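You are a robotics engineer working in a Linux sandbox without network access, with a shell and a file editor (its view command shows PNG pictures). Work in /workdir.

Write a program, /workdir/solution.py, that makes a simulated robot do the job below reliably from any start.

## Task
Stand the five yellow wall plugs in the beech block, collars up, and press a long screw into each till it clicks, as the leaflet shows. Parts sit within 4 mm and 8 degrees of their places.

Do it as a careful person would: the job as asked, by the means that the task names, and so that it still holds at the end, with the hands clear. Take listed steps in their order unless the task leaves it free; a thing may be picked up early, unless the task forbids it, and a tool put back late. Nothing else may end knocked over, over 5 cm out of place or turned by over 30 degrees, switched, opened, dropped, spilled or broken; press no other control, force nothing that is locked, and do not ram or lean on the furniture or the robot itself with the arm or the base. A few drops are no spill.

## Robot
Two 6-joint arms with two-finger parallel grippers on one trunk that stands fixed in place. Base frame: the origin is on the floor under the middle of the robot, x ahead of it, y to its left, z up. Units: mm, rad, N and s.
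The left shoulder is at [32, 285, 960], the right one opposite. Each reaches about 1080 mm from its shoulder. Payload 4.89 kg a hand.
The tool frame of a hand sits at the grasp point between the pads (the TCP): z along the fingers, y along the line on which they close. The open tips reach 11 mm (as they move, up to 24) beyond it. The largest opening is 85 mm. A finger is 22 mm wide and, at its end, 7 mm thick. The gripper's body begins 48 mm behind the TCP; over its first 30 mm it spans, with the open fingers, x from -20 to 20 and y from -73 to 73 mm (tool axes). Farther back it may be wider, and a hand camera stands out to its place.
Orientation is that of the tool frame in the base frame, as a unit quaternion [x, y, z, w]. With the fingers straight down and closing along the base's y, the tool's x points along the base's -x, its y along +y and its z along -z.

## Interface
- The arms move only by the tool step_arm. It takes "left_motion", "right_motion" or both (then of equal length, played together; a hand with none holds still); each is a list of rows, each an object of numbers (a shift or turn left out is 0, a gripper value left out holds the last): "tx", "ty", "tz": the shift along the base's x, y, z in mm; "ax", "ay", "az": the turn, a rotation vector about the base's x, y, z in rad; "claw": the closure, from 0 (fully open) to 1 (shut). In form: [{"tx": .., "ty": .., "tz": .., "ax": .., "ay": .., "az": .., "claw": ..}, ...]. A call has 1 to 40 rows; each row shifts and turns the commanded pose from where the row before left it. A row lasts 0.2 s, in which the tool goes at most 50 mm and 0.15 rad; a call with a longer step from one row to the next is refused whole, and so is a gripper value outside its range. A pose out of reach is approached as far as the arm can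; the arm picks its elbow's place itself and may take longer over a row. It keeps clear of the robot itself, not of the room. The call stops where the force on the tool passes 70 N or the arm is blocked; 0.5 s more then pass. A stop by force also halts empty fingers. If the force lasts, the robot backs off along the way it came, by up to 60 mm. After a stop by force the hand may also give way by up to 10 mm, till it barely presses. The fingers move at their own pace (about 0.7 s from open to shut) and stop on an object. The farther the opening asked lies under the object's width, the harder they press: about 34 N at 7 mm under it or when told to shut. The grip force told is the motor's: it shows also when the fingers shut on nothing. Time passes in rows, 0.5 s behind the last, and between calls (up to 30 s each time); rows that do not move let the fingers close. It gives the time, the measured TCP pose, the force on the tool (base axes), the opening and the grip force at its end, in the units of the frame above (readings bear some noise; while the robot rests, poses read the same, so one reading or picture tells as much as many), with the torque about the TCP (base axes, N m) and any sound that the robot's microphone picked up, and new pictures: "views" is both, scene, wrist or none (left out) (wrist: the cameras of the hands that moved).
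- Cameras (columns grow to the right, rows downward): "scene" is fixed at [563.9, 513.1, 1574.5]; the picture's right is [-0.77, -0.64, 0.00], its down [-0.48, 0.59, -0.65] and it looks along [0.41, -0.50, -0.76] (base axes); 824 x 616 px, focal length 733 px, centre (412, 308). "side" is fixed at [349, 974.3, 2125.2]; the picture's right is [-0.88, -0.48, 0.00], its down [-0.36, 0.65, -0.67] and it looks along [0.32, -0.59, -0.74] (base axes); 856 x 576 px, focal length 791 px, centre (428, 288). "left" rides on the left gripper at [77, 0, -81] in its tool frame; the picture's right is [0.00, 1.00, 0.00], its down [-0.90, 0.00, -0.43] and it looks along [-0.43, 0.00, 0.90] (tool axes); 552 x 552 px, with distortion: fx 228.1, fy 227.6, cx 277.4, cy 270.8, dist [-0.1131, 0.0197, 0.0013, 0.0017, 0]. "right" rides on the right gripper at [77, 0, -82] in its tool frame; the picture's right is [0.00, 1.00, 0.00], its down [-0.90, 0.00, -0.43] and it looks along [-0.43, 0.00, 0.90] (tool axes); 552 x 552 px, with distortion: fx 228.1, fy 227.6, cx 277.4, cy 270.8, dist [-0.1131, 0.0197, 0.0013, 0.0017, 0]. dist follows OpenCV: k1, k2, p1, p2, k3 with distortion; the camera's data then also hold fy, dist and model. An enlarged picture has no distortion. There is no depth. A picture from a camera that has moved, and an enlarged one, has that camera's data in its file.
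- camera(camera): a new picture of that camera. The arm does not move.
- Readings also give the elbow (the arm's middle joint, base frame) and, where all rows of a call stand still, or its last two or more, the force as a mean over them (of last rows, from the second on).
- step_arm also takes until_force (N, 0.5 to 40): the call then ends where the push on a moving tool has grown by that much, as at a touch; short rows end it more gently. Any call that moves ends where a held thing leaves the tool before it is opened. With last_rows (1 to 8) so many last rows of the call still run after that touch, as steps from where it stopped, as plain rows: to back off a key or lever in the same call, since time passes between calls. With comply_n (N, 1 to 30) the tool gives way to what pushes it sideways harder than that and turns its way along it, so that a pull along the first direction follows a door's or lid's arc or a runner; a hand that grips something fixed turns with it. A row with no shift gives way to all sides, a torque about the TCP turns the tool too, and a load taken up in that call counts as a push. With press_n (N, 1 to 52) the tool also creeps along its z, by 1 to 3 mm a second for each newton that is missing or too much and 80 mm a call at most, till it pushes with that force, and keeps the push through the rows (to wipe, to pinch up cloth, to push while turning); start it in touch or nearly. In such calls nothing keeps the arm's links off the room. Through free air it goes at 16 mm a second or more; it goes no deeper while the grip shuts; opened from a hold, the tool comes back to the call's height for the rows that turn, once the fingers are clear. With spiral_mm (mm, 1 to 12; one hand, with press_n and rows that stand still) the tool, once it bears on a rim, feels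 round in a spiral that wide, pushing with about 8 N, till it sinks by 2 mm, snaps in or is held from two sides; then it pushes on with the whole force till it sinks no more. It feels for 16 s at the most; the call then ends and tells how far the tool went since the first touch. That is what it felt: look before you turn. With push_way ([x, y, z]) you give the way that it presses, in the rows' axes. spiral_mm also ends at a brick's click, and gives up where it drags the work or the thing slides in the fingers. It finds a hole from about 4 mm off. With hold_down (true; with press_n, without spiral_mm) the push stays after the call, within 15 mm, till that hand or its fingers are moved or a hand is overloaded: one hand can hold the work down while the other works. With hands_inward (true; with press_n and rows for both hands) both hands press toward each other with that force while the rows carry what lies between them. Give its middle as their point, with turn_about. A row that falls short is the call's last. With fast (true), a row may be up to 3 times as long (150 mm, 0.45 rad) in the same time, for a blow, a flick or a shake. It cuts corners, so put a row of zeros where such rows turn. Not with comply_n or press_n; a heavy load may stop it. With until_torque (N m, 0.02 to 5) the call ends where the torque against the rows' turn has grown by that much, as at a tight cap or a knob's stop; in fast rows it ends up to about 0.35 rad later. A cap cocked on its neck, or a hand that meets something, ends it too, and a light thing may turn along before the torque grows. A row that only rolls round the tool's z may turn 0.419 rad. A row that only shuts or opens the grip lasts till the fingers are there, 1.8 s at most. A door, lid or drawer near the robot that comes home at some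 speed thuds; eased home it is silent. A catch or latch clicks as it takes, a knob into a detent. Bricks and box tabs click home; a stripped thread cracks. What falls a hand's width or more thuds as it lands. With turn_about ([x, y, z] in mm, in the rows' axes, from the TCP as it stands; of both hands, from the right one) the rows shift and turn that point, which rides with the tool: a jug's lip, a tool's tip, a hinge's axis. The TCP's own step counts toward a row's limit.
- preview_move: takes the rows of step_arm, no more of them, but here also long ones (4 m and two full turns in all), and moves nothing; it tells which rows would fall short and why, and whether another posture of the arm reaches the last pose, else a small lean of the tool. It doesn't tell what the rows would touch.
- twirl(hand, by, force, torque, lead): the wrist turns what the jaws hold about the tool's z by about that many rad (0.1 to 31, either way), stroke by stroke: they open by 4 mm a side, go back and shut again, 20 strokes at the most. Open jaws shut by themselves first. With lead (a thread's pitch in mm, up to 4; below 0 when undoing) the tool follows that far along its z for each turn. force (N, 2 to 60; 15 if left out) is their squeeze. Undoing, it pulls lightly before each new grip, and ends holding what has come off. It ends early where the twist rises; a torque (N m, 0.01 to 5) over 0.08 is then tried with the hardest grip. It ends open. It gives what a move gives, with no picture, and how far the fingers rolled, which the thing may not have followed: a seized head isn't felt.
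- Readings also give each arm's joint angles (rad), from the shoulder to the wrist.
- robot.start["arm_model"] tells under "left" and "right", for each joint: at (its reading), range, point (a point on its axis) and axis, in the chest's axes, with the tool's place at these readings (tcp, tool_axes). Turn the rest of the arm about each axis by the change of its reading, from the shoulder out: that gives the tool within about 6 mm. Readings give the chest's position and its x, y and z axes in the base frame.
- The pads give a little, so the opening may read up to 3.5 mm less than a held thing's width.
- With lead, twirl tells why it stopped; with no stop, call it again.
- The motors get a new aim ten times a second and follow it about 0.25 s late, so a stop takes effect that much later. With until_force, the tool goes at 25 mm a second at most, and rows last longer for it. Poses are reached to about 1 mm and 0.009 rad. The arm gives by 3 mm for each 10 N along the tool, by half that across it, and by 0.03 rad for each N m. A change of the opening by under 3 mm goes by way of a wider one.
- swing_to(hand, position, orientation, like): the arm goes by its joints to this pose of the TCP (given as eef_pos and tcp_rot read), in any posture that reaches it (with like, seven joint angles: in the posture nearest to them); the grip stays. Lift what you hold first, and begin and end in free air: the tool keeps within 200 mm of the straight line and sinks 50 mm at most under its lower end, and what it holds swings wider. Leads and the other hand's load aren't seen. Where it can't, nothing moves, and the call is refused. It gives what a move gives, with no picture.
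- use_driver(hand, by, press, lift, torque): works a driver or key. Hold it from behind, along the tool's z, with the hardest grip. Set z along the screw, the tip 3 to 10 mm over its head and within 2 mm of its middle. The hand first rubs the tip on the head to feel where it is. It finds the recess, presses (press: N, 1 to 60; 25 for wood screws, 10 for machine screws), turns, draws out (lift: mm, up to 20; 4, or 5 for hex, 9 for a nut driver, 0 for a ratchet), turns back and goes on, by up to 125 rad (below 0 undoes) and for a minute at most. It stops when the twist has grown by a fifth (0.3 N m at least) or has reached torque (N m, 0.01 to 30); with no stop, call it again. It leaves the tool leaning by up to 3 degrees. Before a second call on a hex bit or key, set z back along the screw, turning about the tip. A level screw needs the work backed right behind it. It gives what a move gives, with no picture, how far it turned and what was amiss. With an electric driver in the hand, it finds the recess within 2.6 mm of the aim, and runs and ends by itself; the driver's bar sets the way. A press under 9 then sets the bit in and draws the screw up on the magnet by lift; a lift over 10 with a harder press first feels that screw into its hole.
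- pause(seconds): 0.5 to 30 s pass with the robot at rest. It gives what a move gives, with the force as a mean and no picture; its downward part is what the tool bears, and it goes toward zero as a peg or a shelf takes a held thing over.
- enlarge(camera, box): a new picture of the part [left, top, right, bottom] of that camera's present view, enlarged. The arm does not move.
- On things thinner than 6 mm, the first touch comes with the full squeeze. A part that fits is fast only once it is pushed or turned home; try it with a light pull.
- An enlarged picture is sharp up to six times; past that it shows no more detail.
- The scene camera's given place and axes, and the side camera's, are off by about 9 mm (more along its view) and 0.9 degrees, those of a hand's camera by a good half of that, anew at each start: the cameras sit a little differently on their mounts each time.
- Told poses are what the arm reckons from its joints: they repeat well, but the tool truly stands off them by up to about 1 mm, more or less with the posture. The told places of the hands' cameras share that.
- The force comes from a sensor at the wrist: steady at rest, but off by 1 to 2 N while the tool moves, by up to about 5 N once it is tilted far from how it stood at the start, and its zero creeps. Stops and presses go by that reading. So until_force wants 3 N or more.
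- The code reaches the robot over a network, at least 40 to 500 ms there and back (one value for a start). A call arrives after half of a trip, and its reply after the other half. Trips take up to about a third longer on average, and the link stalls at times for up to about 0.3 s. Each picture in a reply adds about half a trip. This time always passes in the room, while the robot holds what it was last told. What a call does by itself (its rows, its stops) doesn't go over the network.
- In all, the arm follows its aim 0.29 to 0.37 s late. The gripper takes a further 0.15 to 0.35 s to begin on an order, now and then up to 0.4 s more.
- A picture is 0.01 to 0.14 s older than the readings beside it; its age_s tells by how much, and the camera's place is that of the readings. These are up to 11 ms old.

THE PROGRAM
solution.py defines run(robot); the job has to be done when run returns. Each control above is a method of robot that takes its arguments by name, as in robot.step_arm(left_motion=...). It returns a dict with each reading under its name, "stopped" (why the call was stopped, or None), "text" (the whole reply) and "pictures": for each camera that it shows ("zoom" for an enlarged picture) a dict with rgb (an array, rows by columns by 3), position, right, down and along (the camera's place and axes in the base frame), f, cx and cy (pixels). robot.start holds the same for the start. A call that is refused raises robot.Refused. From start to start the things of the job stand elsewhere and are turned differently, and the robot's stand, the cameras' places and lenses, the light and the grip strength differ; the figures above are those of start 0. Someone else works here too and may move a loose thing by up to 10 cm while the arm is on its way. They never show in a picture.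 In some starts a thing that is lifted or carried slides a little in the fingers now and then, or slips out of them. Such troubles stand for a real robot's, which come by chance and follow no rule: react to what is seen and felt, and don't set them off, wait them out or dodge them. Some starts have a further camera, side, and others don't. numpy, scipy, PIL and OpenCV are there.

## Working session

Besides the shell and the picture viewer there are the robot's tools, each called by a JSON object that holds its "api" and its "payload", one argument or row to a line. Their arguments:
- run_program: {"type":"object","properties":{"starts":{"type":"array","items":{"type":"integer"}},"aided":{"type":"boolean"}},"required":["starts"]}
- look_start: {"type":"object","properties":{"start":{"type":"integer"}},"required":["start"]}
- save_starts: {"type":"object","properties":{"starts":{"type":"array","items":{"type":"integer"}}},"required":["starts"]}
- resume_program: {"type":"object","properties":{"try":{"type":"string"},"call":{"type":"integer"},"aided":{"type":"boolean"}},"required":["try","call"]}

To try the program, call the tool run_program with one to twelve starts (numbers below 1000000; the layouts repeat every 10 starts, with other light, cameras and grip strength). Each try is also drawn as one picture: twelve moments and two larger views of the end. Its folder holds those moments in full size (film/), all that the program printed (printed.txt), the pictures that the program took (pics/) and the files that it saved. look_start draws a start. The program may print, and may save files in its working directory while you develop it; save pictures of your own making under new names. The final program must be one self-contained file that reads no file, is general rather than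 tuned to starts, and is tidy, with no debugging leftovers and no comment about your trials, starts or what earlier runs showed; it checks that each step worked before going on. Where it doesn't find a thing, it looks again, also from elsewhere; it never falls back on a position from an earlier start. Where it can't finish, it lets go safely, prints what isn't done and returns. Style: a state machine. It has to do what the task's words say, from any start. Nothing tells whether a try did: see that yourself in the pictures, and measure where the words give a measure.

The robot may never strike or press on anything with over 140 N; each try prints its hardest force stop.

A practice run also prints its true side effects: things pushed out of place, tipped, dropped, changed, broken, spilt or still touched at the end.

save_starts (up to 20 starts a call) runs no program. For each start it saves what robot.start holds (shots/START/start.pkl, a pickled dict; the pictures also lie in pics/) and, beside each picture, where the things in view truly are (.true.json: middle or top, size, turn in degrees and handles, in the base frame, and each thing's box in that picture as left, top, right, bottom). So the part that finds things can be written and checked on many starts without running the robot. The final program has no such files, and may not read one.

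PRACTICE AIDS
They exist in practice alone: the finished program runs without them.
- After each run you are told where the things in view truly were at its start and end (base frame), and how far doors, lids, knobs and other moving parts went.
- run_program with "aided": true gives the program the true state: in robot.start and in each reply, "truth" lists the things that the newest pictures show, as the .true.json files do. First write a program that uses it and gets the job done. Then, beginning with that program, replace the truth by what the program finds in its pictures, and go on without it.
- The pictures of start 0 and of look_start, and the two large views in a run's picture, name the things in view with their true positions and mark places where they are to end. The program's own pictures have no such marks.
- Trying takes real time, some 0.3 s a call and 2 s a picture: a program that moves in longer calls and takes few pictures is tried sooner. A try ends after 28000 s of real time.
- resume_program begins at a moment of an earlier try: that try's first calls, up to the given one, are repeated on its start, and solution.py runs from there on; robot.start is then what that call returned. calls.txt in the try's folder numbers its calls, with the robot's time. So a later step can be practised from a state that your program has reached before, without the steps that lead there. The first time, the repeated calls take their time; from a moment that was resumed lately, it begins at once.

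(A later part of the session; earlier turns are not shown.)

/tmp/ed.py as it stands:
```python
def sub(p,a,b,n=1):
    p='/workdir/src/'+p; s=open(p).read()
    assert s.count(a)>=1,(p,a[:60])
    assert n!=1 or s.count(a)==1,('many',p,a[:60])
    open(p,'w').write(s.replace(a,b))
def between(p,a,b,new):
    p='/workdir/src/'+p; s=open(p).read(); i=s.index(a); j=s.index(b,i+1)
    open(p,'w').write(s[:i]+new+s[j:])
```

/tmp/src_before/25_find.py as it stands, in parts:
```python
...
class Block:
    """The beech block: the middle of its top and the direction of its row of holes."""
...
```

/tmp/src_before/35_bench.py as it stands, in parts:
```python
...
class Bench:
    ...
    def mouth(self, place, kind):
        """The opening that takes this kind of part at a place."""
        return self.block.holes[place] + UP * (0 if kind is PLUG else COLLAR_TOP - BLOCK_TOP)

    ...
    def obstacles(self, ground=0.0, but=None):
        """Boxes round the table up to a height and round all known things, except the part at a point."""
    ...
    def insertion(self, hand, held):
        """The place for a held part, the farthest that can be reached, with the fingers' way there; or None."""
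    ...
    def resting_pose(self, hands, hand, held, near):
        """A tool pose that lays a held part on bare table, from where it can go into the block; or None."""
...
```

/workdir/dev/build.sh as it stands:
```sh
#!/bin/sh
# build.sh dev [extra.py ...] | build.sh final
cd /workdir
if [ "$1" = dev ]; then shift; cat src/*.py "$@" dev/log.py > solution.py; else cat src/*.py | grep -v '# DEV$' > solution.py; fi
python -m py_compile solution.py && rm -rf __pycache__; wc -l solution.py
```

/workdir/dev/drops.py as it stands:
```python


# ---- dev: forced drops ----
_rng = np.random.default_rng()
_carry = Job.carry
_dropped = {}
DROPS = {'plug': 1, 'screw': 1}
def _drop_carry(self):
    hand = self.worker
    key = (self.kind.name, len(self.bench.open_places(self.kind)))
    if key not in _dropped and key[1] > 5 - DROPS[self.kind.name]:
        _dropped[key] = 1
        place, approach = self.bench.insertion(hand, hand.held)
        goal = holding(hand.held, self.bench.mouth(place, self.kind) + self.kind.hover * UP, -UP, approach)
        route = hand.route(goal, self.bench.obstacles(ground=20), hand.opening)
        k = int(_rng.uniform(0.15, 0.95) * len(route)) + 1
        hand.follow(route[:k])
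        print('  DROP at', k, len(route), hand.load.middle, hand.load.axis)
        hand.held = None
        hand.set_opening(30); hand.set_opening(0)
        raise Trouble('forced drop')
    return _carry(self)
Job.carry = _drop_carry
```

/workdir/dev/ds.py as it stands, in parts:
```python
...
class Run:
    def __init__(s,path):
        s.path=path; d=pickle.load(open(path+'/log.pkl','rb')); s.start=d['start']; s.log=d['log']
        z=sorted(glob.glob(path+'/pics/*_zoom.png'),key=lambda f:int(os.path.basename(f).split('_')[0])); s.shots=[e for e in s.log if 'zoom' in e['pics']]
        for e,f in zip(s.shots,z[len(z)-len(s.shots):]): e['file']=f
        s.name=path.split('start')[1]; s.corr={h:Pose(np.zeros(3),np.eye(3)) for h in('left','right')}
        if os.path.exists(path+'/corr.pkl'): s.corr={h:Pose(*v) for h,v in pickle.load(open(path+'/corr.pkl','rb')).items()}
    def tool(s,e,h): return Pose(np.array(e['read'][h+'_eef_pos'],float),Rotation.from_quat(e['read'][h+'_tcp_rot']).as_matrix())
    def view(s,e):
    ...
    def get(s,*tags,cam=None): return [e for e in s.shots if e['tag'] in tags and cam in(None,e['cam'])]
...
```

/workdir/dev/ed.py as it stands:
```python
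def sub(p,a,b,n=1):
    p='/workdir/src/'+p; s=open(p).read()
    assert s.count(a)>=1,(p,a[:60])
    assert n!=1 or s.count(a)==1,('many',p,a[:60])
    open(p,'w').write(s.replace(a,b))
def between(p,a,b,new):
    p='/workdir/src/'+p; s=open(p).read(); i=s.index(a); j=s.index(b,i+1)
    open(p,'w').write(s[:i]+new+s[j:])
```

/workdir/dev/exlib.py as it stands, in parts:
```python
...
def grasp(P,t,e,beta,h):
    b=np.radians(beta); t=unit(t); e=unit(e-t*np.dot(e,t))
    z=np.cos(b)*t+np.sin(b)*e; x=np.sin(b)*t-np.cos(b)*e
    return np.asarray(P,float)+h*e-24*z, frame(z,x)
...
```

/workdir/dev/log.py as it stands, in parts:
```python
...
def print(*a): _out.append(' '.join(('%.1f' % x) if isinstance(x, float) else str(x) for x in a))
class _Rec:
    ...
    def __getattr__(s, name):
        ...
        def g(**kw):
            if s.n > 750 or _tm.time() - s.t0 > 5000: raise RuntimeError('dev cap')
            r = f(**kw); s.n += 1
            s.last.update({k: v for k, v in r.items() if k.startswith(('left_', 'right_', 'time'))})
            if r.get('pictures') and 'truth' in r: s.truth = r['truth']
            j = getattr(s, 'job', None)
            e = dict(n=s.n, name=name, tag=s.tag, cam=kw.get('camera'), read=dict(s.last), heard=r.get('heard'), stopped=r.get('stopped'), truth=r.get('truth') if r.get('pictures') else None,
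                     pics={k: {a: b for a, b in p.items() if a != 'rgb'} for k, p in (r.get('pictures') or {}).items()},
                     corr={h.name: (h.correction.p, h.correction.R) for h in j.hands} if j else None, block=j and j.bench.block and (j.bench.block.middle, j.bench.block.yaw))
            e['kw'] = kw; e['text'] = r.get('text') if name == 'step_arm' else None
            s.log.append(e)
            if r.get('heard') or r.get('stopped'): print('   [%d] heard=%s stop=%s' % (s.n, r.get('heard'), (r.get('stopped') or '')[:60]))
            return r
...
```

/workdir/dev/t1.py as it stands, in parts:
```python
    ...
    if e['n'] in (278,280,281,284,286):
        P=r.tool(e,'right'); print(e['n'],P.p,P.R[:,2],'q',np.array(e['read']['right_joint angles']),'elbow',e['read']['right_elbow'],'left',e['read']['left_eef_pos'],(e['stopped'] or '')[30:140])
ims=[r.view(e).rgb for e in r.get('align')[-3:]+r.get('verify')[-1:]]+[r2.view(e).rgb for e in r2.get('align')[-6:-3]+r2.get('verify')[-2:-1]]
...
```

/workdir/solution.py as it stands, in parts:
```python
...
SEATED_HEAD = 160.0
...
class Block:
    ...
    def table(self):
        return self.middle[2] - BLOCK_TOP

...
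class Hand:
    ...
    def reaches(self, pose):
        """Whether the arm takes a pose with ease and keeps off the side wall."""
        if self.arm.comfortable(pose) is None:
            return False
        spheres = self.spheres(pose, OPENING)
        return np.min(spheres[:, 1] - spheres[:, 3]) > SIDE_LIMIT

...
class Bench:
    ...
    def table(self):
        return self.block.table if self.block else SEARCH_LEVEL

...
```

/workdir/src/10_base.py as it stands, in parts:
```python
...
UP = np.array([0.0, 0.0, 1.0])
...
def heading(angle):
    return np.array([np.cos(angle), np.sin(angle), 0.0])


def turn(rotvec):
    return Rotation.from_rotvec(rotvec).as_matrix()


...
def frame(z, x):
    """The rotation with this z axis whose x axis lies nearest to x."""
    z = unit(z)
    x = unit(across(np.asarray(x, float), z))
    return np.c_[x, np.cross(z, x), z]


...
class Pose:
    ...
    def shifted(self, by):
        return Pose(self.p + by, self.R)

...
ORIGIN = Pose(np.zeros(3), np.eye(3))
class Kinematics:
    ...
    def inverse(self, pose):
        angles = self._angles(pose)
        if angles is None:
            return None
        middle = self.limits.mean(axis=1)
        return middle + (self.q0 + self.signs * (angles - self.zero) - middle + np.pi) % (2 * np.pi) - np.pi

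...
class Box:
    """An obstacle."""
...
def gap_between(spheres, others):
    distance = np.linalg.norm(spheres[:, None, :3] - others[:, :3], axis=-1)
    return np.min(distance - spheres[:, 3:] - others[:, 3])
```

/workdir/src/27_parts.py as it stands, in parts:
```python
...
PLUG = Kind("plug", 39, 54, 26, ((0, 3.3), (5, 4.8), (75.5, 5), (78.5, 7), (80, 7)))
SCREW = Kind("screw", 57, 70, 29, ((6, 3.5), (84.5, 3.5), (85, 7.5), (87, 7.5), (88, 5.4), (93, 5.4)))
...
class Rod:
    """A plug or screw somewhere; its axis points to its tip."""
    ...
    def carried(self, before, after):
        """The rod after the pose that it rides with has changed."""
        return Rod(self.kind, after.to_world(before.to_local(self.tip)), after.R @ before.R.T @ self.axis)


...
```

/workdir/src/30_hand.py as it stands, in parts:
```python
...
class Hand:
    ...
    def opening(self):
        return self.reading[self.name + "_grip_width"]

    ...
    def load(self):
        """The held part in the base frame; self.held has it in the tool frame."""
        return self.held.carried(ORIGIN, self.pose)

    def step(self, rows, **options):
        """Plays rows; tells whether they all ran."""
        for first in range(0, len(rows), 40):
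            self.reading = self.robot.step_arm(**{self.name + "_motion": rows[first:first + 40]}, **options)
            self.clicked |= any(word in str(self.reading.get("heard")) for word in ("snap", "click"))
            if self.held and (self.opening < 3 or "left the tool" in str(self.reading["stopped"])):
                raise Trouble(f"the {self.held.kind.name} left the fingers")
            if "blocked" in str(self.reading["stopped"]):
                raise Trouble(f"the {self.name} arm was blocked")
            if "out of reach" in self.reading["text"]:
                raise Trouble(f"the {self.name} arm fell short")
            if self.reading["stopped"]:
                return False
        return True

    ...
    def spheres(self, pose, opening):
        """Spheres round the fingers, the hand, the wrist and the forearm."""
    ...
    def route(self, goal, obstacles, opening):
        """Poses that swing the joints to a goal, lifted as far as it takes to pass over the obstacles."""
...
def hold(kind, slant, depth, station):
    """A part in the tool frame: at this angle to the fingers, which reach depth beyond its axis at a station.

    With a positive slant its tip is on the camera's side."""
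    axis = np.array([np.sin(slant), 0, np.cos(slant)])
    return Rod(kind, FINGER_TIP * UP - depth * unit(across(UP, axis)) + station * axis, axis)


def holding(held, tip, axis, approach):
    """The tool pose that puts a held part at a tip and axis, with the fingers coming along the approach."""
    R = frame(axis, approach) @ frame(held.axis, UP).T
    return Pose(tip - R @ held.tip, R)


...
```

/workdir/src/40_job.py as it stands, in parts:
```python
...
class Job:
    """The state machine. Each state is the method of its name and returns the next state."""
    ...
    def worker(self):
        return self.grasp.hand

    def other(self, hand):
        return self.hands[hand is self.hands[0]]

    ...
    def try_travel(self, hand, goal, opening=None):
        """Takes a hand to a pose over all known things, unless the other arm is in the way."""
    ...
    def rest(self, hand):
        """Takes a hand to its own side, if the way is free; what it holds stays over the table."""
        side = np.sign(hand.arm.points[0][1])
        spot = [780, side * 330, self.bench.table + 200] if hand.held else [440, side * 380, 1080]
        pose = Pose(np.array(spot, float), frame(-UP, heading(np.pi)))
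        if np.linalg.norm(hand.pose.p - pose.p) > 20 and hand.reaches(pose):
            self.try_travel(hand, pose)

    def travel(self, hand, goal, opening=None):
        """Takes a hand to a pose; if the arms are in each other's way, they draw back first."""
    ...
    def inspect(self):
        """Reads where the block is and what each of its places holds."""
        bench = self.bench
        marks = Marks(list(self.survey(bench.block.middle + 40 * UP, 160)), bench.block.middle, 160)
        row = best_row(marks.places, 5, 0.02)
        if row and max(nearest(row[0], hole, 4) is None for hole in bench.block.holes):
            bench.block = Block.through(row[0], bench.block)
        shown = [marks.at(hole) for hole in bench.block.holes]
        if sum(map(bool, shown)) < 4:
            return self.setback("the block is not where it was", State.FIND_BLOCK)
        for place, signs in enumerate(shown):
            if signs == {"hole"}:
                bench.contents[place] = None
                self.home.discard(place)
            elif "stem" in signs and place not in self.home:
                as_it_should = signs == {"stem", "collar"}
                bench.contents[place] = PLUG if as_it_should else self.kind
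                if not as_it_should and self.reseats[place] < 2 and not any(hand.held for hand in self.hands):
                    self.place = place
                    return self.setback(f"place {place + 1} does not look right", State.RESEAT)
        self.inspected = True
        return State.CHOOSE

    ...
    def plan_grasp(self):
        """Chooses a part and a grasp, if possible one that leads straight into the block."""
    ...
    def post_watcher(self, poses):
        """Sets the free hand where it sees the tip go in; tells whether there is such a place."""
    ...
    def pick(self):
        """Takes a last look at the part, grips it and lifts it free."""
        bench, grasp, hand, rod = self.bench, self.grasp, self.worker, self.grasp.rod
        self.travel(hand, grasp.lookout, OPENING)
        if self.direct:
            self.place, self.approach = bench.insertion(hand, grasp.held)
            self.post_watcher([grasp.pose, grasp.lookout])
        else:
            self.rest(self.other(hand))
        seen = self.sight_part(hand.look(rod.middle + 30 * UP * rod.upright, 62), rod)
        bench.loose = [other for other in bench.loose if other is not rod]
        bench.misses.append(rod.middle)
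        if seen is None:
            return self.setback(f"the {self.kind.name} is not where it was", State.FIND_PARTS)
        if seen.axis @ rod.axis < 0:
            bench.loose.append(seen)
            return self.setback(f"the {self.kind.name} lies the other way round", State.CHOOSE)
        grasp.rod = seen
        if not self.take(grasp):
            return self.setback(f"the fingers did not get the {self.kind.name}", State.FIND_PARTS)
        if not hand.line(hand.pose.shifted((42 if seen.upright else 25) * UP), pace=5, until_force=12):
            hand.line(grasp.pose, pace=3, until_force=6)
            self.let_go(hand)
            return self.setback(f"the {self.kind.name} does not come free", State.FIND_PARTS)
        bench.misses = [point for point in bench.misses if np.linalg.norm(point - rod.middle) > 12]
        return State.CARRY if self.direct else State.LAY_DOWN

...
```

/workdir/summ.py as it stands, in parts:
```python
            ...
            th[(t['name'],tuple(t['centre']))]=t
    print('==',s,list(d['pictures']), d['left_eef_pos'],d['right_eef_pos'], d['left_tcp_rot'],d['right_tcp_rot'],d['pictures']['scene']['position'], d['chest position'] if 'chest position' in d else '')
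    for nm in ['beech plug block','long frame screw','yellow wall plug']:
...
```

```bash
cd /workdir; cat > dev/kinsim.py <<'E'
exec(open('/workdir/dev/ds.py').read())
class KinRobot(FakeRobot):
    Refused=type('Refused',(Exception,),{})
    def __init__(s,r,n):
        super().__init__(r); s.read=dict([e for e in r.log if e['n']==n][0]['read']); s.read.update(stopped=None,text=''); s.trace=[]
    def step_arm(s,**kw):
        for h in('left','right'):
            for w in kw.get(h+'_motion',[]):
                P=Pose(np.array(s.read[h+'_eef_pos'],float),Rotation.from_quat(s.read[h+'_tcp_rot']).as_matrix())
                P=Pose(P.p+[w.get(k,0) for k in('tx','ty','tz')],turn([w.get(k,0) for k in('ax','ay','az')])@P.R)
                s.read[h+'_eef_pos']=P.p; s.read[h+'_tcp_rot']=Rotation.from_matrix(P.R).as_quat(); s.trace.append((h,P))
                if 'claw' in w: s.read[h+'_grip_width']=max(85*(1-w['claw']),6.5)
        return dict(s.read)
def job_at(r,n):
    R=KinRobot(r,n); J=Job(R); e=[e for e in r.log if e['n']==n][0]
    for h in J.hands: h.reading=dict(R.read); h.correction=Pose(*e['corr'][h.name])
    b=[b for b in pickle.load(open(r.path+'/log.pkl','rb'))['benches'] if b['n']<=n][-1]; K={'plug':PLUG,'screw':SCREW,None:None}
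    B=J.bench; B.block=Block(*b['block']); B.contents=[K[k] for k in b['contents']]; B.loose=[Rod(K[k],t,a) for k,t,a in b['loose']]
    B.saddles=[Box(Pose(p,Q),h) for p,Q,h in b['saddles']]; B.stand=[Box(Pose(p,Q),h) for p,Q,h in b['stand']]; B.bare=b['bare']; B.misses=b['misses']
    J.calibrated=True; J.kind=B.loose[0].kind if B.loose else PLUG
    return J
def report(J):
    H={h.name:h for h in J.hands}; q=[H[h].arm.inverse(P) for h,P in J.robot.trace]
    print('rows',len(q),'unreachable',sum(x is None for x in q),'min elbow %.2f'%min(x[2] for x in q if x is not None)); J.robot.trace=[]
E
cat > /tmp/a.py <<'E'
exec(open('/workdir/dev/kinsim.py').read())
r=Run('/workdir/runs/016_start0')
for n in (523,453):
    J=job_at(r,n)
    if n==523: J.bench.loose=J.bench.loose[1:]; J.bench.contents=[SCREW]*4+[PLUG]
    print(J.plan_grasp(),J.direct,J.worker.name,J.grasp.rod.middle,[h.pose.p for h in J.hands])
    h=J.hands[1] if n==523 else J.hands[0]; h.held=J.grasp.held; J.bench.loose=[x for x in J.bench.loose if x is not J.grasp.rod]
    try:
        if n==523:
            pose=J.bench.resting_pose(J.hands,h,h.held,h.load.middle); J.travel(h,pose.shifted(25*UP))
        else:
            place,ap=J.bench.insertion(h,h.held); goal=holding(h.held,J.bench.mouth(place,SCREW)+70*UP,-UP,ap); print(place,goal.p); J.travel(h,goal)
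        report(J); print([h.pose.p for h in J.hands])
    except Trouble as t: print('T',t,[h.pose.p for h in J.hands])
import collections
print(collections.Counter((p.split('/')[-2],e['tag']) for p in glob.glob('/workdir/runs/01[56]_*/log.pkl') for e in pickle.load(open(p,'rb'))['log'] if e['text'] and 'out of reach' in e['text']))
for e in r.log:
    if 446<e['n']<456: print(e['n'],e['tag'],e['name'],[k for k in e['kw'] if 'motion' in k],e['read']['left_eef_pos'],e['read']['right_eef_pos'])
E
python /tmp/a.py
```

```text
True False right [ 958.16 -142.83  746.62] [array([ 440.3,  379.7, 1080.3]), array([ 975.2, -140.3,  789.9])]
rows 47 unreachable 0 min elbow 0.17
[array([ 440.3,  379.7, 1080.3]), array([ 816.68, -154.74,  790.09])]
True True left [741.   -81.96 746.5 ] [array([716.5, -88.1, 766.8]), array([ 708.6,  -74.8, 1077.3])]
1 [747.78  67.95 975.38]
rows 72 unreachable 0 min elbow 1.14
[array([747.78,  67.95, 975.38]), array([ 440., -380., 1080.])]
Counter({('016_start0', 'lay_down'): 1})
447 pick step_arm ['left_motion'] [665.4, -100.1, 858.7] [938.9, -203.5, 1017.5]
448 pick step_arm ['right_motion'] [665.4, -99.8, 858.8] [708.5, -74.8, 1077.3]
449 pick enlarge [] [665.4, -99.8, 858.8] [708.5, -74.8, 1077.3]
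450 pick step_arm ['left_motion'] [714.0, -90.0, 772.9] [708.6, -74.8, 1077.3]
451 pick step_arm ['left_motion'] [717.0, -88.8, 766.7] [708.6, -74.8, 1077.3]
452 pick step_arm ['left_motion'] [716.5, -88.1, 766.6] [708.6, -74.8, 1077.2]
453 pick step_arm ['left_motion'] [716.5, -88.1, 766.8] [708.6, -74.8, 1077.3]
454 pick step_arm ['left_motion'] [716.6, -88.3, 792.1] [708.6, -74.8, 1077.3]
455 inspect step_arm ['right_motion'] [716.7, -88.3, 792.3] [783.5, 15.7, 1115.6]
```

```bash
cd /workdir; cat > /tmp/a.py <<'E'
exec(open('/workdir/dev/kinsim.py').read())
r=Run('/workdir/runs/016_start0')
J=job_at(r,454); J.plan_grasp(); h,o=J.hands; h.held=J.grasp.held; J.bench.loose=[x for x in J.bench.loose if x is not J.grasp.rod]
def gaps(h,goal):
    o=J.other(h); rt=h.route(goal,J.bench.obstacles(ground=20),h.opening); th=o.spheres(o.pose,o.opening)
    return np.round([gap_between(h.spheres(p,h.opening),th) for p in [h.pose]+rt]).astype(int)
print(gaps(o,Pose(np.array([440.,-380,1080]),frame(-UP,heading(np.pi)))))
print(gaps(h,Pose(np.array([780.,330,940]),frame(-UP,heading(np.pi)))))
place,ap=J.bench.insertion(h,h.held); goal=holding(h.held,J.bench.mouth(place,SCREW)+70*UP,-UP,ap)
try: J.travel(h,goal); report(J)
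except Trouble as t: print('T',t)
E
python /tmp/a.py
```

```text
[ 40  40  32  27  23  24  30  42  58  79 101 122 142 159 173 185 195 203 203]
[ 40  26  16   5  -1 -11 -10 -17 -23 -30 -36 -43 -49 -53 -53 -53 -51 -44 -34 -37 -37 -33 -26 -16  -4   8  22  36  50  64  79  94 108 122 136 149 162 175 186 197 206 214 222 230 237 243 249 255 261
 267 272 277 277]
T the arms are in each other's way
```

```bash
cd /workdir; cat > /tmp/e.py <<'E'
exec(open('/workdir/dev/ed.py').read())
sub('40_job.py','''        if np.linalg.norm(hand.pose.p - pose.p) > 20 and hand.reaches(pose):
            self.try_travel(hand, pose)
''','''        if np.linalg.norm(hand.pose.p - pose.p) < 20 or self.try_travel(hand, pose):
            return
        for shift in ([0, side * 120, SEATED_HEAD], [0, 0, SEATED_HEAD], [-120, 0, SEATED_HEAD]):
            away = hand.pose.shifted(np.array(shift))
            if hand.reaches(away) and self.try_travel(hand, away) and self.try_travel(hand, pose):
                return
''')
sub('40_job.py','''"""Takes a hand to its own side, if the way is free; what it holds stays over the table."""''','''"""Takes a hand to its own side, if need be round the other arm; what it holds stays over the table."""''')
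sub('40_job.py','''self.post_watcher([grasp.pose, grasp.lookout])''','''self.post_watcher([grasp.pose, grasp.lookout, grasp.pose.shifted(SEATED_HEAD * UP)])''')
E
python /tmp/e.py; python /tmp/a.py | tail -1; python - <<'E'
exec(open('/workdir/dev/kinsim.py').read())
r=Run('/workdir/runs/016_start0'); J=job_at(r,454)
for h,s in zip(J.hands,(1,-1)): print([h.reaches(Pose(np.array(p,float),frame(-UP,heading(np.pi)))) for p in ([780,s*330,940],[440,s*380,1080])])
E
dev/build.sh final; awk 'length > 120' solution.py; grep -n "DEV\|dev\b" solution.py
```

```text
rows 79 unreachable 0 min elbow 0.82
[np.True_, np.True_]
[np.True_, np.True_]
1527 solution.py
```

```bash
cd /workdir; cp solution.py /workdir/dev/final_017.py
```

```text
(no output)
```

{"api": "run_program", "payload": {
  "starts": [240,241,242,243,244,245,246,247,248,249]
}}

```text
start 240: the program ran to its end; ended at 580 s after 239 calls; force stops 0; side effects: none; picture: runs/017_start240/film.png
truly, at the start (base frame, mm): beech plug block middle [803.0, 31.0, 769.0], turned 140.0 degrees; yellow wall plug middle [870.0, 268.0, 759.0], turned -4.0 degrees; yellow wall plug middle [908.0, 266.0, 759.0], turned -4.0 degrees; yellow wall plug middle [946.0, 264.0, 759.0], turned -4.0 degrees; yellow wall plug middle [984.0, 263.0, 759.0], turned -4.0 degrees; yellow wall plug middle [1022.0, 261.0, 759.0], turned -4.0 degrees; long frame screw middle [929.0, -187.0, 793.0], turned -97.0 degrees; long frame screw middle [924.0, -225.0, 793.0], turned -74.0 degrees; long frame screw middle [921.0, -264.0, 793.0], turned -51.0 degrees; long frame screw middle [916.0, -304.0, 793.0], turned -28.0 degrees; long frame screw middle [910.0, -344.0, 793.0], turned -5.0 degrees
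truly, at the end (base frame, mm): beech plug block middle [803.0, 31.0, 769.0], turned 140.0 degrees; yellow wall plug middle [879.0, -33.0, 796.0], turned -3.0 degrees; yellow wall plug middle [842.0, -1.0, 796.0], turned -8.0 degrees; yellow wall plug middle [803.0, 31.0, 796.0], turned -19.0 degrees; yellow wall plug middle [765.0, 63.0, 796.0], turned -30.0 degrees; yellow wall plug middle [726.0, 94.0, 796.0], turned -30.0 degrees; long frame screw middle [726.0, 94.0, 854.0], turned -106.0 degrees; long frame screw middle [765.0, 63.0, 854.0], turned -69.0 degrees; long frame screw middle [803.0, 31.0, 854.0], turned -51.0 degrees; long frame screw middle [842.0, -1.0, 854.0], turned -23.0 degrees; long frame screw middle [879.0, -33.0, 854.0], turned 7.0 degrees
Done: five plugs stand in the block, each with its screw pressed home.

start 241: the program ran to its end; ended at 593 s after 241 calls; force stops 0; side effects: none; picture: runs/017_start241/film.png
truly, at the start (base frame, mm): beech plug block middle [815.0, 102.0, 769.0], turned -145.0 degrees; yellow wall plug middle [869.0, 360.0, 759.0], turned -1.0 degrees; yellow wall plug middle [907.0, 360.0, 759.0], turned -1.0 degrees; yellow wall plug middle [945.0, 360.0, 759.0], turned -1.0 degrees; yellow wall plug middle [983.0, 360.0, 759.0], turned -1.0 degrees; yellow wall plug middle [1021.0, 360.0, 759.0], turned -1.0 degrees; long frame screw middle [894.0, -98.0, 793.0], turned -97.0 degrees; long frame screw middle [888.0, -136.0, 793.0], turned -74.0 degrees; long frame screw middle [885.0, -175.0, 793.0], turned -51.0 degrees; long frame screw middle [880.0, -215.0, 793.0], turned -28.0 degrees; long frame screw middle [873.0, -255.0, 793.0], turned -5.0 degrees; brown screw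 stand middle [884.0, -176.0, 758.0], turned -97.0 degrees
truly, at the end (base frame, mm): beech plug block middle [815.0, 102.0, 769.0], turned -145.0 degrees; yellow wall plug middle [897.0, 160.0, 796.0], turned 4.0 degrees; yellow wall plug middle [855.0, 131.0, 796.0], turned -6.0 degrees; yellow wall plug middle [815.0, 102.0, 796.0], turned -1.0 degrees; yellow wall plug middle [774.0, 73.0, 796.0], turned -16.0 degrees; yellow wall plug middle [733.0, 45.0, 796.0], turned -27.0 degrees; long frame screw middle [733.0, 44.0, 854.0], turned -85.0 degrees; long frame screw middle [774.0, 73.0, 854.0], turned -104.0 degrees; long frame screw middle [815.0, 102.0, 854.0], turned -25.0 degrees; long frame screw middle [855.0, 131.0, 854.0], turned -6.0 degrees; long frame screw middle [897.0, 160.0, 854.0], turned 11.0 degrees
Done: five plugs stand in the block, each with its screw pressed home.

start 242: the program ran to its end; ended at 779 s after 297 calls; force stops 0; side effects: none; picture: runs/017_start242/film.png
truly, at the start (base frame, mm): beech plug block middle [843.0, 137.0, 769.0], turned -5.0 degrees; yellow wall plug middle [868.0, 365.0, 759.0], turned 6.0 degrees; yellow wall plug middle [906.0, 370.0, 759.0], turned 6.0 degrees; yellow wall plug middle [943.0, 374.0, 759.0], turned 6.0 degrees; yellow wall plug middle [981.0, 379.0, 759.0], turned 6.0 degrees; yellow wall plug middle [1019.0, 384.0, 759.0], turned 6.0 degrees; long frame screw middle [907.0, -89.0, 793.0], turned -100.0 degrees; long frame screw middle [900.0, -127.0, 793.0], turned -77.0 degrees; long frame screw middle [895.0, -166.0, 793.0], turned -54.0 degrees; long frame screw middle [888.0, -205.0, 793.0], turned -31.0 degrees; long frame screw middle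 [879.0, -245.0, 793.0], turned -8.0 degrees; brown screw stand middle [894.0, -167.0, 758.0], turned -100.0 degrees
truly, at the end (base frame, mm): beech plug block middle [843.0, 137.0, 769.0], turned -5.0 degrees; yellow wall plug middle [943.0, 127.0, 796.0], turned -8.0 degrees; yellow wall plug middle [893.0, 133.0, 796.0], turned -18.0 degrees; yellow wall plug middle [843.0, 137.0, 796.0], turned -20.0 degrees; yellow wall plug middle [793.0, 142.0, 796.0], turned -23.0 degrees; yellow wall plug middle [743.0, 147.0, 796.0], turned -11.0 degrees; long frame screw middle [743.0, 147.0, 854.0], turned -109.0 degrees; long frame screw middle [793.0, 142.0, 854.0], turned -104.0 degrees; long frame screw middle [843.0, 137.0, 854.0], turned -29.0 degrees; long frame screw middle [893.0, 133.0, 854.0], turned -4.0 degrees; long frame screw middle [942.0, 127.0, 854.0], turned 15.0 degrees
Setback: the screw left the fingers
Setback: the screw left the fingers
Done: five plugs stand in the block, each with its screw pressed home.

start 243: the program ran to its end; ended at 621 s after 239 calls; force stops 0; side effects: none; picture: runs/017_start243/film.png
truly, at the start (base frame, mm): beech plug block middle [770.0, -3.0, 769.0], turned 92.0 degrees; yellow wall plug middle [868.0, 314.0, 759.0], turned 0.0 degrees; yellow wall plug middle [906.0, 314.0, 759.0], turned 0.0 degrees; yellow wall plug middle [944.0, 315.0, 759.0], turned 0.0 degrees; yellow wall plug middle [982.0, 316.0, 759.0], turned 0.0 degrees; yellow wall plug middle [1020.0, 316.0, 759.0], turned 0.0 degrees; long frame screw middle [924.0, -132.0, 793.0], turned -96.0 degrees; long frame screw middle [920.0, -170.0, 793.0], turned -73.0 degrees; long frame screw middle [918.0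, -209.0, 793.0], turned -50.0 degrees; long frame screw middle [914.0, -249.0, 793.0], turned -27.0 degrees; long frame screw middle [908.0, -289.0, 793.0], turned -4.0 degrees; brown screw stand middle [917.0, -210.0, 758.0], turned -96.0 degrees; grey plug tray middle [944.0, 315.0, 749.0], turned -89.0 degrees
truly, at the end (base frame, mm): beech plug block middle [770.0, -3.0, 769.0], turned 92.0 degrees; yellow wall plug middle [774.0, -102.0, 796.0], turned -23.0 degrees; yellow wall plug middle [772.0, -52.0, 796.0], turned -15.0 degrees; yellow wall plug middle [770.0, -2.0, 796.0], turned -25.0 degrees; yellow wall plug middle [768.0, 47.0, 796.0], turned -28.0 degrees; yellow wall plug middle [766.0, 97.0, 796.0], turned -49.0 degrees; long frame screw middle [773.0, -102.0, 854.0], turned -98.0 degrees; long frame screw middle [772.0, -52.0, 854.0], turned -124.0 degrees; long frame screw middle [770.0, -2.0, 854.0], turned -23.0 degrees; long frame screw middle [768.0, 47.0, 854.0], turned 16.0 degrees; long frame screw middle [766.0, 97.0, 854.0], turned 18.0 degrees
Done: five plugs stand in the block, each with its screw pressed home.

start 244: the program ran to its end; ended at 907 s after 327 calls; force stops 0; side effects: none; picture: runs/017_start244/film.png
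truly, at the start (base frame, mm): beech plug block middle [890.0, 67.0, 769.0], turned 151.0 degrees; yellow wall plug middle [869.0, 310.0, 759.0], turned -1.0 degrees; yellow wall plug middle [907.0, 310.0, 759.0], turned -1.0 degrees; yellow wall plug middle [945.0, 310.0, 759.0], turned -1.0 degrees; yellow wall plug middle [983.0, 310.0, 759.0], turned -1.0 degrees; yellow wall plug middle [1021.0, 310.0, 759.0], turned -1.0 degrees; long frame screw middle [849.0, -137.0, 793.0], turned -75.0 degrees; long frame screw middle [858.0, -175.0, 793.0], turned -52.0 degrees; long frame screw middle [870.0, -212.0, 793.0], turned -29.0 degrees; long frame screw middle [881.0, -251.0, 793.0], turned -6.0 degrees; long frame screw middle [889.0, -290.0, 793.0], turned 17.0 degrees; brown screw stand middle [870.0, -213.0, 758.0], turned -75.0 degrees; blue shorts middle [982.0, -459.0, 772.0], its own corners (two of the hem, then the upper outer ends) [[946.0, -498.0, 741.0], [1062.0, -472.0, 741.0], [1016.0, -424.0, 744.0], [984.0, -401.0, 741.0]], the middle of its top edge [1011.0, -355.0, 760.0], 23% lying open
truly, at the end (base frame, mm): beech plug block middle [890.0, 67.0, 769.0], turned 151.0 degrees; yellow wall plug middle [978.0, 20.0, 796.0], turned -40.0 degrees; yellow wall plug middle [934.0, 43.0, 796.0], turned 4.0 degrees; yellow wall plug middle [890.0, 67.0, 796.0], turned -6.0 degrees; yellow wall plug middle [847.0, 91.0, 796.0], turned -28.0 degrees; yellow wall plug middle [803.0, 115.0, 796.0], turned -25.0 degrees; long frame screw middle [846.0, 91.0, 854.0], turned -69.0 degrees; long frame screw middle [803.0, 115.0, 854.0], turned -148.0 degrees; long frame screw middle [890.0, 68.0, 854.0], turned -28.0 degrees; long frame screw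 middle [934.0, 43.0, 854.0], turned 3.0 degrees; long frame screw middle [978.0, 19.0, 854.0], turned 29.0 degrees
Setback: the screw left the fingers
Setback: the fingers did not get the screw
Setback: the screw needs a new grip
Done: five plugs stand in the block, each with its screw pressed home.

start 245: the program ran to its end; ended at 641 s after 240 calls; force stops 0; side effects: none; picture: runs/017_start245/film.png
truly, at the start (base frame, mm): beech plug block middle [858.0, 62.0, 769.0], turned 163.0 degrees; yellow wall plug middle [879.0, 293.0, 759.0], turned -2.0 degrees; yellow wall plug middle [917.0, 292.0, 759.0], turned -2.0 degrees; yellow wall plug middle [955.0, 292.0, 759.0], turned -2.0 degrees; yellow wall plug middle [993.0, 291.0, 759.0], turned -2.0 degrees; yellow wall plug middle [1031.0, 291.0, 759.0], turned -2.0 degrees; long frame screw middle [917.0, -179.0, 793.0], turned -86.0 degrees; long frame screw middle [919.0, -218.0, 793.0], turned -63.0 degrees; long frame screw middle [924.0, -257.0, 793.0], turned -40.0 degrees; long frame screw middle [927.0, -297.0, 793.0], turned -17.0 degrees; long frame screw middle [928.0, -337.0, 793.0], turned 6.0 degrees; brown screw stand middle [923.0, -258.0, 758.0], turned -86.0 degrees; blue shorts middle [982.0, -509.0, 772.0], its own corners (two of the hem, then the upper outer ends) [[946.0, -548.0, 741.0], [1062.0, -522.0, 741.0], [1016.0, -474.0, 744.0], [984.0, -451.0, 741.0]], the middle of its top edge [1011.0, -405.0, 760.0], 23% lying open
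truly, at the end (base frame, mm): beech plug block middle [858.0, 62.0, 769.0], turned 163.0 degrees; yellow wall plug middle [953.0, 32.0, 796.0], turned -34.0 degrees; yellow wall plug middle [906.0, 47.0, 796.0], turned 12.0 degrees; yellow wall plug middle [858.0, 62.0, 796.0], turned 19.0 degrees; yellow wall plug middle [810.0, 77.0, 796.0], turned -26.0 degrees; yellow wall plug middle [762.0, 92.0, 796.0], turned -29.0 degrees; long frame screw middle [762.0, 91.0, 854.0], turned -66.0 degrees; long frame screw middle [810.0, 77.0, 854.0], turned -36.0 degrees; long frame screw middle [858.0, 62.0, 854.0], turned -25.0 degrees; long frame screw middle [906.0, 47.0, 854.0], turned 5.0 degrees; long frame screw middle [953.0, 32.0, 854.0], turned 26.0 degrees
Done: five plugs stand in the block, each with its screw pressed home.

start 246: the program ran to its end; ended at 575 s after 239 calls; force stops 0; side effects: none; picture: runs/017_start246/film.png
truly, at the start (base frame, mm): beech plug block middle [839.0, 93.0, 769.0], turned -47.0 degrees; yellow wall plug middle [867.0, 363.0, 759.0], turned -5.0 degrees; yellow wall plug middle [905.0, 360.0, 759.0], turned -5.0 degrees; yellow wall plug middle [942.0, 358.0, 759.0], turned -5.0 degrees; yellow wall plug middle [980.0, 355.0, 759.0], turned -5.0 degrees; yellow wall plug middle [1018.0, 353.0, 759.0], turned -5.0 degrees; long frame screw middle [907.0, -79.0, 793.0], turned -99.0 degrees; long frame screw middle [900.0, -117.0, 793.0], turned -76.0 degrees; long frame screw middle [896.0, -156.0, 793.0], turned -53.0 degrees; long frame screw middle [890.0, -196.0, 793.0], turned -30.0 degrees; long frame screw middle [881.0, -235.0, 793.0], turned -7.0 degrees
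truly, at the end (base frame, mm): beech plug block middle [839.0, 93.0, 769.0], turned -47.0 degrees; yellow wall plug middle [907.0, 20.0, 796.0], turned -6.0 degrees; yellow wall plug middle [873.0, 56.0, 796.0], turned -1.0 degrees; yellow wall plug middle [839.0, 93.0, 796.0], turned 0.0 degrees; yellow wall plug middle [806.0, 130.0, 796.0], turned -5.0 degrees; yellow wall plug middle [772.0, 166.0, 796.0], turned -21.0 degrees; long frame screw middle [772.0, 166.0, 854.0], turned -73.0 degrees; long frame screw middle [806.0, 129.0, 854.0], turned -142.0 degrees; long frame screw middle [839.0, 93.0, 854.0], turned -123.0 degrees; long frame screw middle [873.0, 56.0, 854.0], turned -39.0 degrees; long frame screw middle [907.0, 20.0, 854.0], turned 13.0 degrees
Done: five plugs stand in the block, each with its screw pressed home.

start 247: the program ran to its end; ended at 614 s after 240 calls; force stops 0; side effects: none; picture: runs/017_start247/film.png
truly, at the start (base frame, mm): beech plug block middle [807.0, -38.0, 769.0], turned 168.0 degrees; yellow wall plug middle [877.0, 272.0, 759.0], turned -1.0 degrees; yellow wall plug middle [915.0, 272.0, 759.0], turned -1.0 degrees; yellow wall plug middle [953.0, 272.0, 759.0], turned -1.0 degrees; yellow wall plug middle [991.0, 272.0, 759.0], turned -1.0 degrees; yellow wall plug middle [1029.0, 271.0, 759.0], turned -1.0 degrees; long frame screw middle [906.0, -189.0, 793.0], turned -96.0 degrees; long frame screw middle [902.0, -227.0, 793.0], turned -73.0 degrees; long frame screw middle [900.0, -266.0, 793.0], turned -50.0 degrees; long frame screw middle [896.0, -306.0, 793.0], turned -27.0 degrees; long frame screw middle [890.0, -346.0, 793.0], turned -4.0 degrees; brown screw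 stand middle [899.0, -267.0, 758.0], turned -96.0 degrees
truly, at the end (base frame, mm): beech plug block middle [807.0, -38.0, 769.0], turned 168.0 degrees; yellow wall plug middle [906.0, -58.0, 796.0], turned -25.0 degrees; yellow wall plug middle [857.0, -48.0, 796.0], turned -26.0 degrees; yellow wall plug middle [808.0, -38.0, 796.0], turned -34.0 degrees; yellow wall plug middle [758.0, -28.0, 796.0], turned -35.0 degrees; yellow wall plug middle [710.0, -18.0, 796.0], turned -33.0 degrees; long frame screw middle [710.0, -18.0, 854.0], turned -82.0 degrees; long frame screw middle [758.0, -28.0, 854.0], turned -51.0 degrees; long frame screw middle [808.0, -38.0, 854.0], turned -33.0 degrees; long frame screw middle [857.0, -48.0, 854.0], turned -9.0 degrees; long frame screw middle [906.0, -58.0, 854.0], turned 16.0 degrees
Done: five plugs stand in the block, each with its screw pressed home.

start 248: the program ran to its end; ended at 764 s after 303 calls; force stops 0; side effects: none; picture: runs/017_start248/film.png
truly, at the start (base frame, mm): beech plug block middle [863.0, 61.0, 769.0], turned 176.0 degrees; yellow wall plug middle [866.0, 285.0, 759.0], turned 2.0 degrees; yellow wall plug middle [904.0, 287.0, 759.0], turned 2.0 degrees; yellow wall plug middle [942.0, 289.0, 759.0], turned 2.0 degrees; yellow wall plug middle [980.0, 291.0, 759.0], turned 2.0 degrees; yellow wall plug middle [1018.0, 293.0, 759.0], turned 2.0 degrees; long frame screw middle [907.0, -177.0, 793.0], turned -83.0 degrees; long frame screw middle [911.0, -216.0, 793.0], turned -60.0 degrees; long frame screw middle [917.0, -254.0, 793.0], turned -37.0 degrees; long frame screw middle [922.0, -294.0, 793.0], turned -14.0 degrees; long frame screw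 middle [925.0, -334.0, 793.0], turned 9.0 degrees; brown screw stand middle [917.0, -255.0, 758.0], turned -83.0 degrees
truly, at the end (base frame, mm): beech plug block middle [863.0, 61.0, 769.0], turned 176.0 degrees; yellow wall plug middle [962.0, 55.0, 796.0], turned -16.0 degrees; yellow wall plug middle [913.0, 58.0, 796.0], turned -16.0 degrees; yellow wall plug middle [862.0, 61.0, 796.0], turned -21.0 degrees; yellow wall plug middle [813.0, 64.0, 796.0], turned -27.0 degrees; yellow wall plug middle [763.0, 68.0, 796.0], turned -28.0 degrees; long frame screw middle [813.0, 64.0, 854.0], turned -66.0 degrees; long frame screw middle [862.0, 61.0, 854.0], turned -42.0 degrees; long frame screw middle [913.0, 58.0, 854.0], turned -19.0 degrees; long frame screw middle [763.0, 68.0, 854.0], turned -15.0 degrees; long frame screw middle [962.0, 55.0, 854.0], turned 31.0 degrees
Setback: the screw left the fingers
Setback: the screw needs a new grip
Done: five plugs stand in the block, each with its screw pressed home.

start 249: the program ran to its end; ended at 538 s after 241 calls; force stops 0; side effects: none; picture: runs/017_start249/film.png
truly, at the start (base frame, mm): beech plug block middle [890.0, 81.0, 769.0], turned -6.0 degrees; yellow wall plug middle [869.0, 310.0, 759.0], turned -1.0 degrees; yellow wall plug middle [907.0, 310.0, 759.0], turned -1.0 degrees; yellow wall plug middle [945.0, 310.0, 759.0], turned -1.0 degrees; yellow wall plug middle [983.0, 310.0, 759.0], turned -1.0 degrees; yellow wall plug middle [1021.0, 310.0, 759.0], turned -1.0 degrees; long frame screw middle [846.0, -135.0, 793.0], turned -91.0 degrees; long frame screw middle [844.0, -174.0, 793.0], turned -68.0 degrees; long frame screw middle [846.0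, -213.0, 793.0], turned -45.0 degrees; long frame screw middle [845.0, -253.0, 793.0], turned -22.0 degrees; long frame screw middle [843.0, -293.0, 793.0], turned 1.0 degrees
truly, at the end (base frame, mm): beech plug block middle [890.0, 81.0, 769.0], turned -6.0 degrees; yellow wall plug middle [990.0, 70.0, 796.0], turned -19.0 degrees; yellow wall plug middle [940.0, 76.0, 796.0], turned -20.0 degrees; yellow wall plug middle [891.0, 82.0, 796.0], turned -27.0 degrees; yellow wall plug middle [841.0, 87.0, 796.0], turned -22.0 degrees; yellow wall plug middle [791.0, 93.0, 796.0], turned -24.0 degrees; long frame screw middle [791.0, 93.0, 854.0], turned -75.0 degrees; long frame screw middle [841.0, 87.0, 854.0], turned -46.0 degrees; long frame screw middle [890.0, 82.0, 854.0], turned -21.0 degrees; long frame screw middle [940.0, 76.0, 854.0], turned 1.0 degrees; long frame screw middle [990.0, 70.0, 854.0], turned 22.0 degrees
Done: five plugs stand in the block, each with its screw pressed home.
```

```bash
cd /workdir; cat > /tmp/a.py <<'E'
exec(open('/workdir/dev/ds.py').read())
for p in sorted(glob.glob('/workdir/runs/01[1-6]_*/log.pkl')):
    if os.path.getsize(p)>3e7: continue
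    r=Run(os.path.dirname(p))
    for i,e in enumerate(r.log):
        if e['stopped'] and 'left the tool' in e['stopped'] and e['tag']!='reseat':
            h='left' if 'left_motion' in e['kw'] else 'right'; P=r.tool(e,h); b=r.log[i-1]
            held=hold(SCREW,np.radians(55),8,57).carried(ORIGIN,P)
            print(p.split('/')[-2],e['n'],e['tag'],h,e['stopped'][11:18],'of',len(e['kw'][h+'_motion']),'from',r.tool(b,h).p.round(),'at',P.p.round(),'tip',held.tip.round(),'w',b['read'][h+'_grip_width'],e['read'][h+'_grip_width'],'F',b['read'][h+'_grasp_force'],e['read'][h+'_wrist_force'])
E
python /tmp/a.py; for s in 242 244 248; do grep -n -B1 "left the tool" runs/017_start$s/calls.txt | cut -c1-220; done
```

```text
013_start11 306 carry right row 21  of 26 from [ 858. -253.  860.] at [906.  73. 948.] tip [917.  77. 877.] w 6.7 0.0 F 38.2 [-3.0, 4.0, -2.8]
014_start28 165 carry right row 20  of 23 from [ 911. -293.  859.] at [917.  -5. 954.] tip [928.  -2. 884.] w 6.5 0.0 F 26.3 [-1.9, 0.5, -2.7]
016_start0 292 carry right row 17  of 22 from [ 911. -219.  859.] at [838. -37. 999.] tip [849. -37. 929.] w 6.4 0.0 F 33.5 [0.0, -2.9, -2.4]
016_start0 462 carry left row 8 ( of 40 from [716. -89. 792.] at [717. -87. 943.] tip [784. -71. 926.] w 6.4 0.0 F 33.6 [0.0, -0.1, 0.2]
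016_start2 373 pick right row 6 ( of 6 from [966. -29. 767.] at [966. -29. 792.] tip [935. -35. 727.] w 6.5 0.0 F 39.7 [-0.4, -0.3, -0.5]
```

View /workdir/runs/017_start242/film.png

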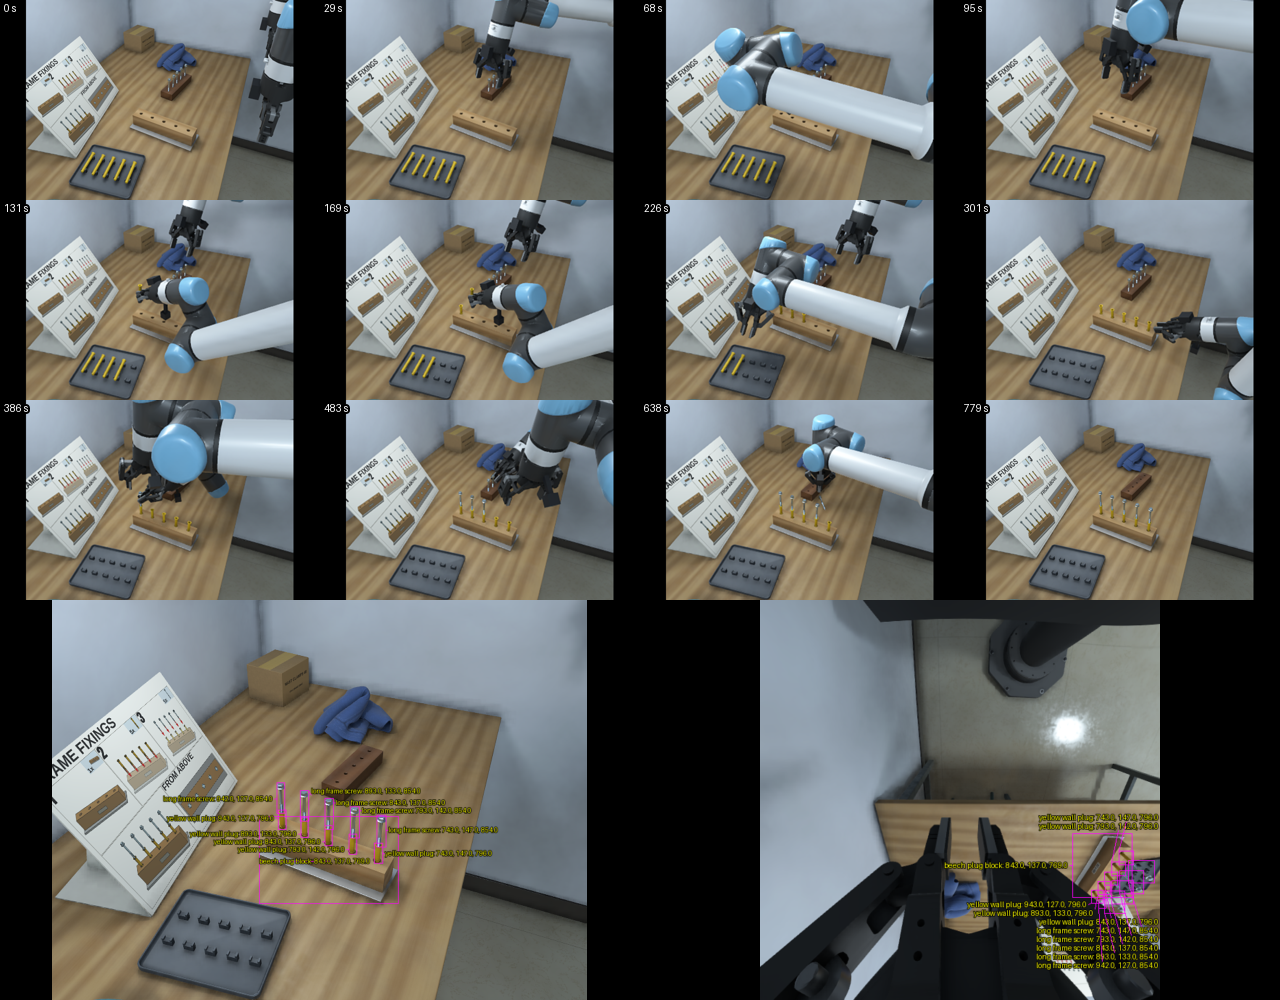

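```bash
cd /workdir; sed -i 's/_tm.time() - s.t0 > 5000/_tm.time() - s.t0 > 2700/' dev/log.py; dev/build.sh dev dev/drops.py
```

```text
1609 solution.py
```

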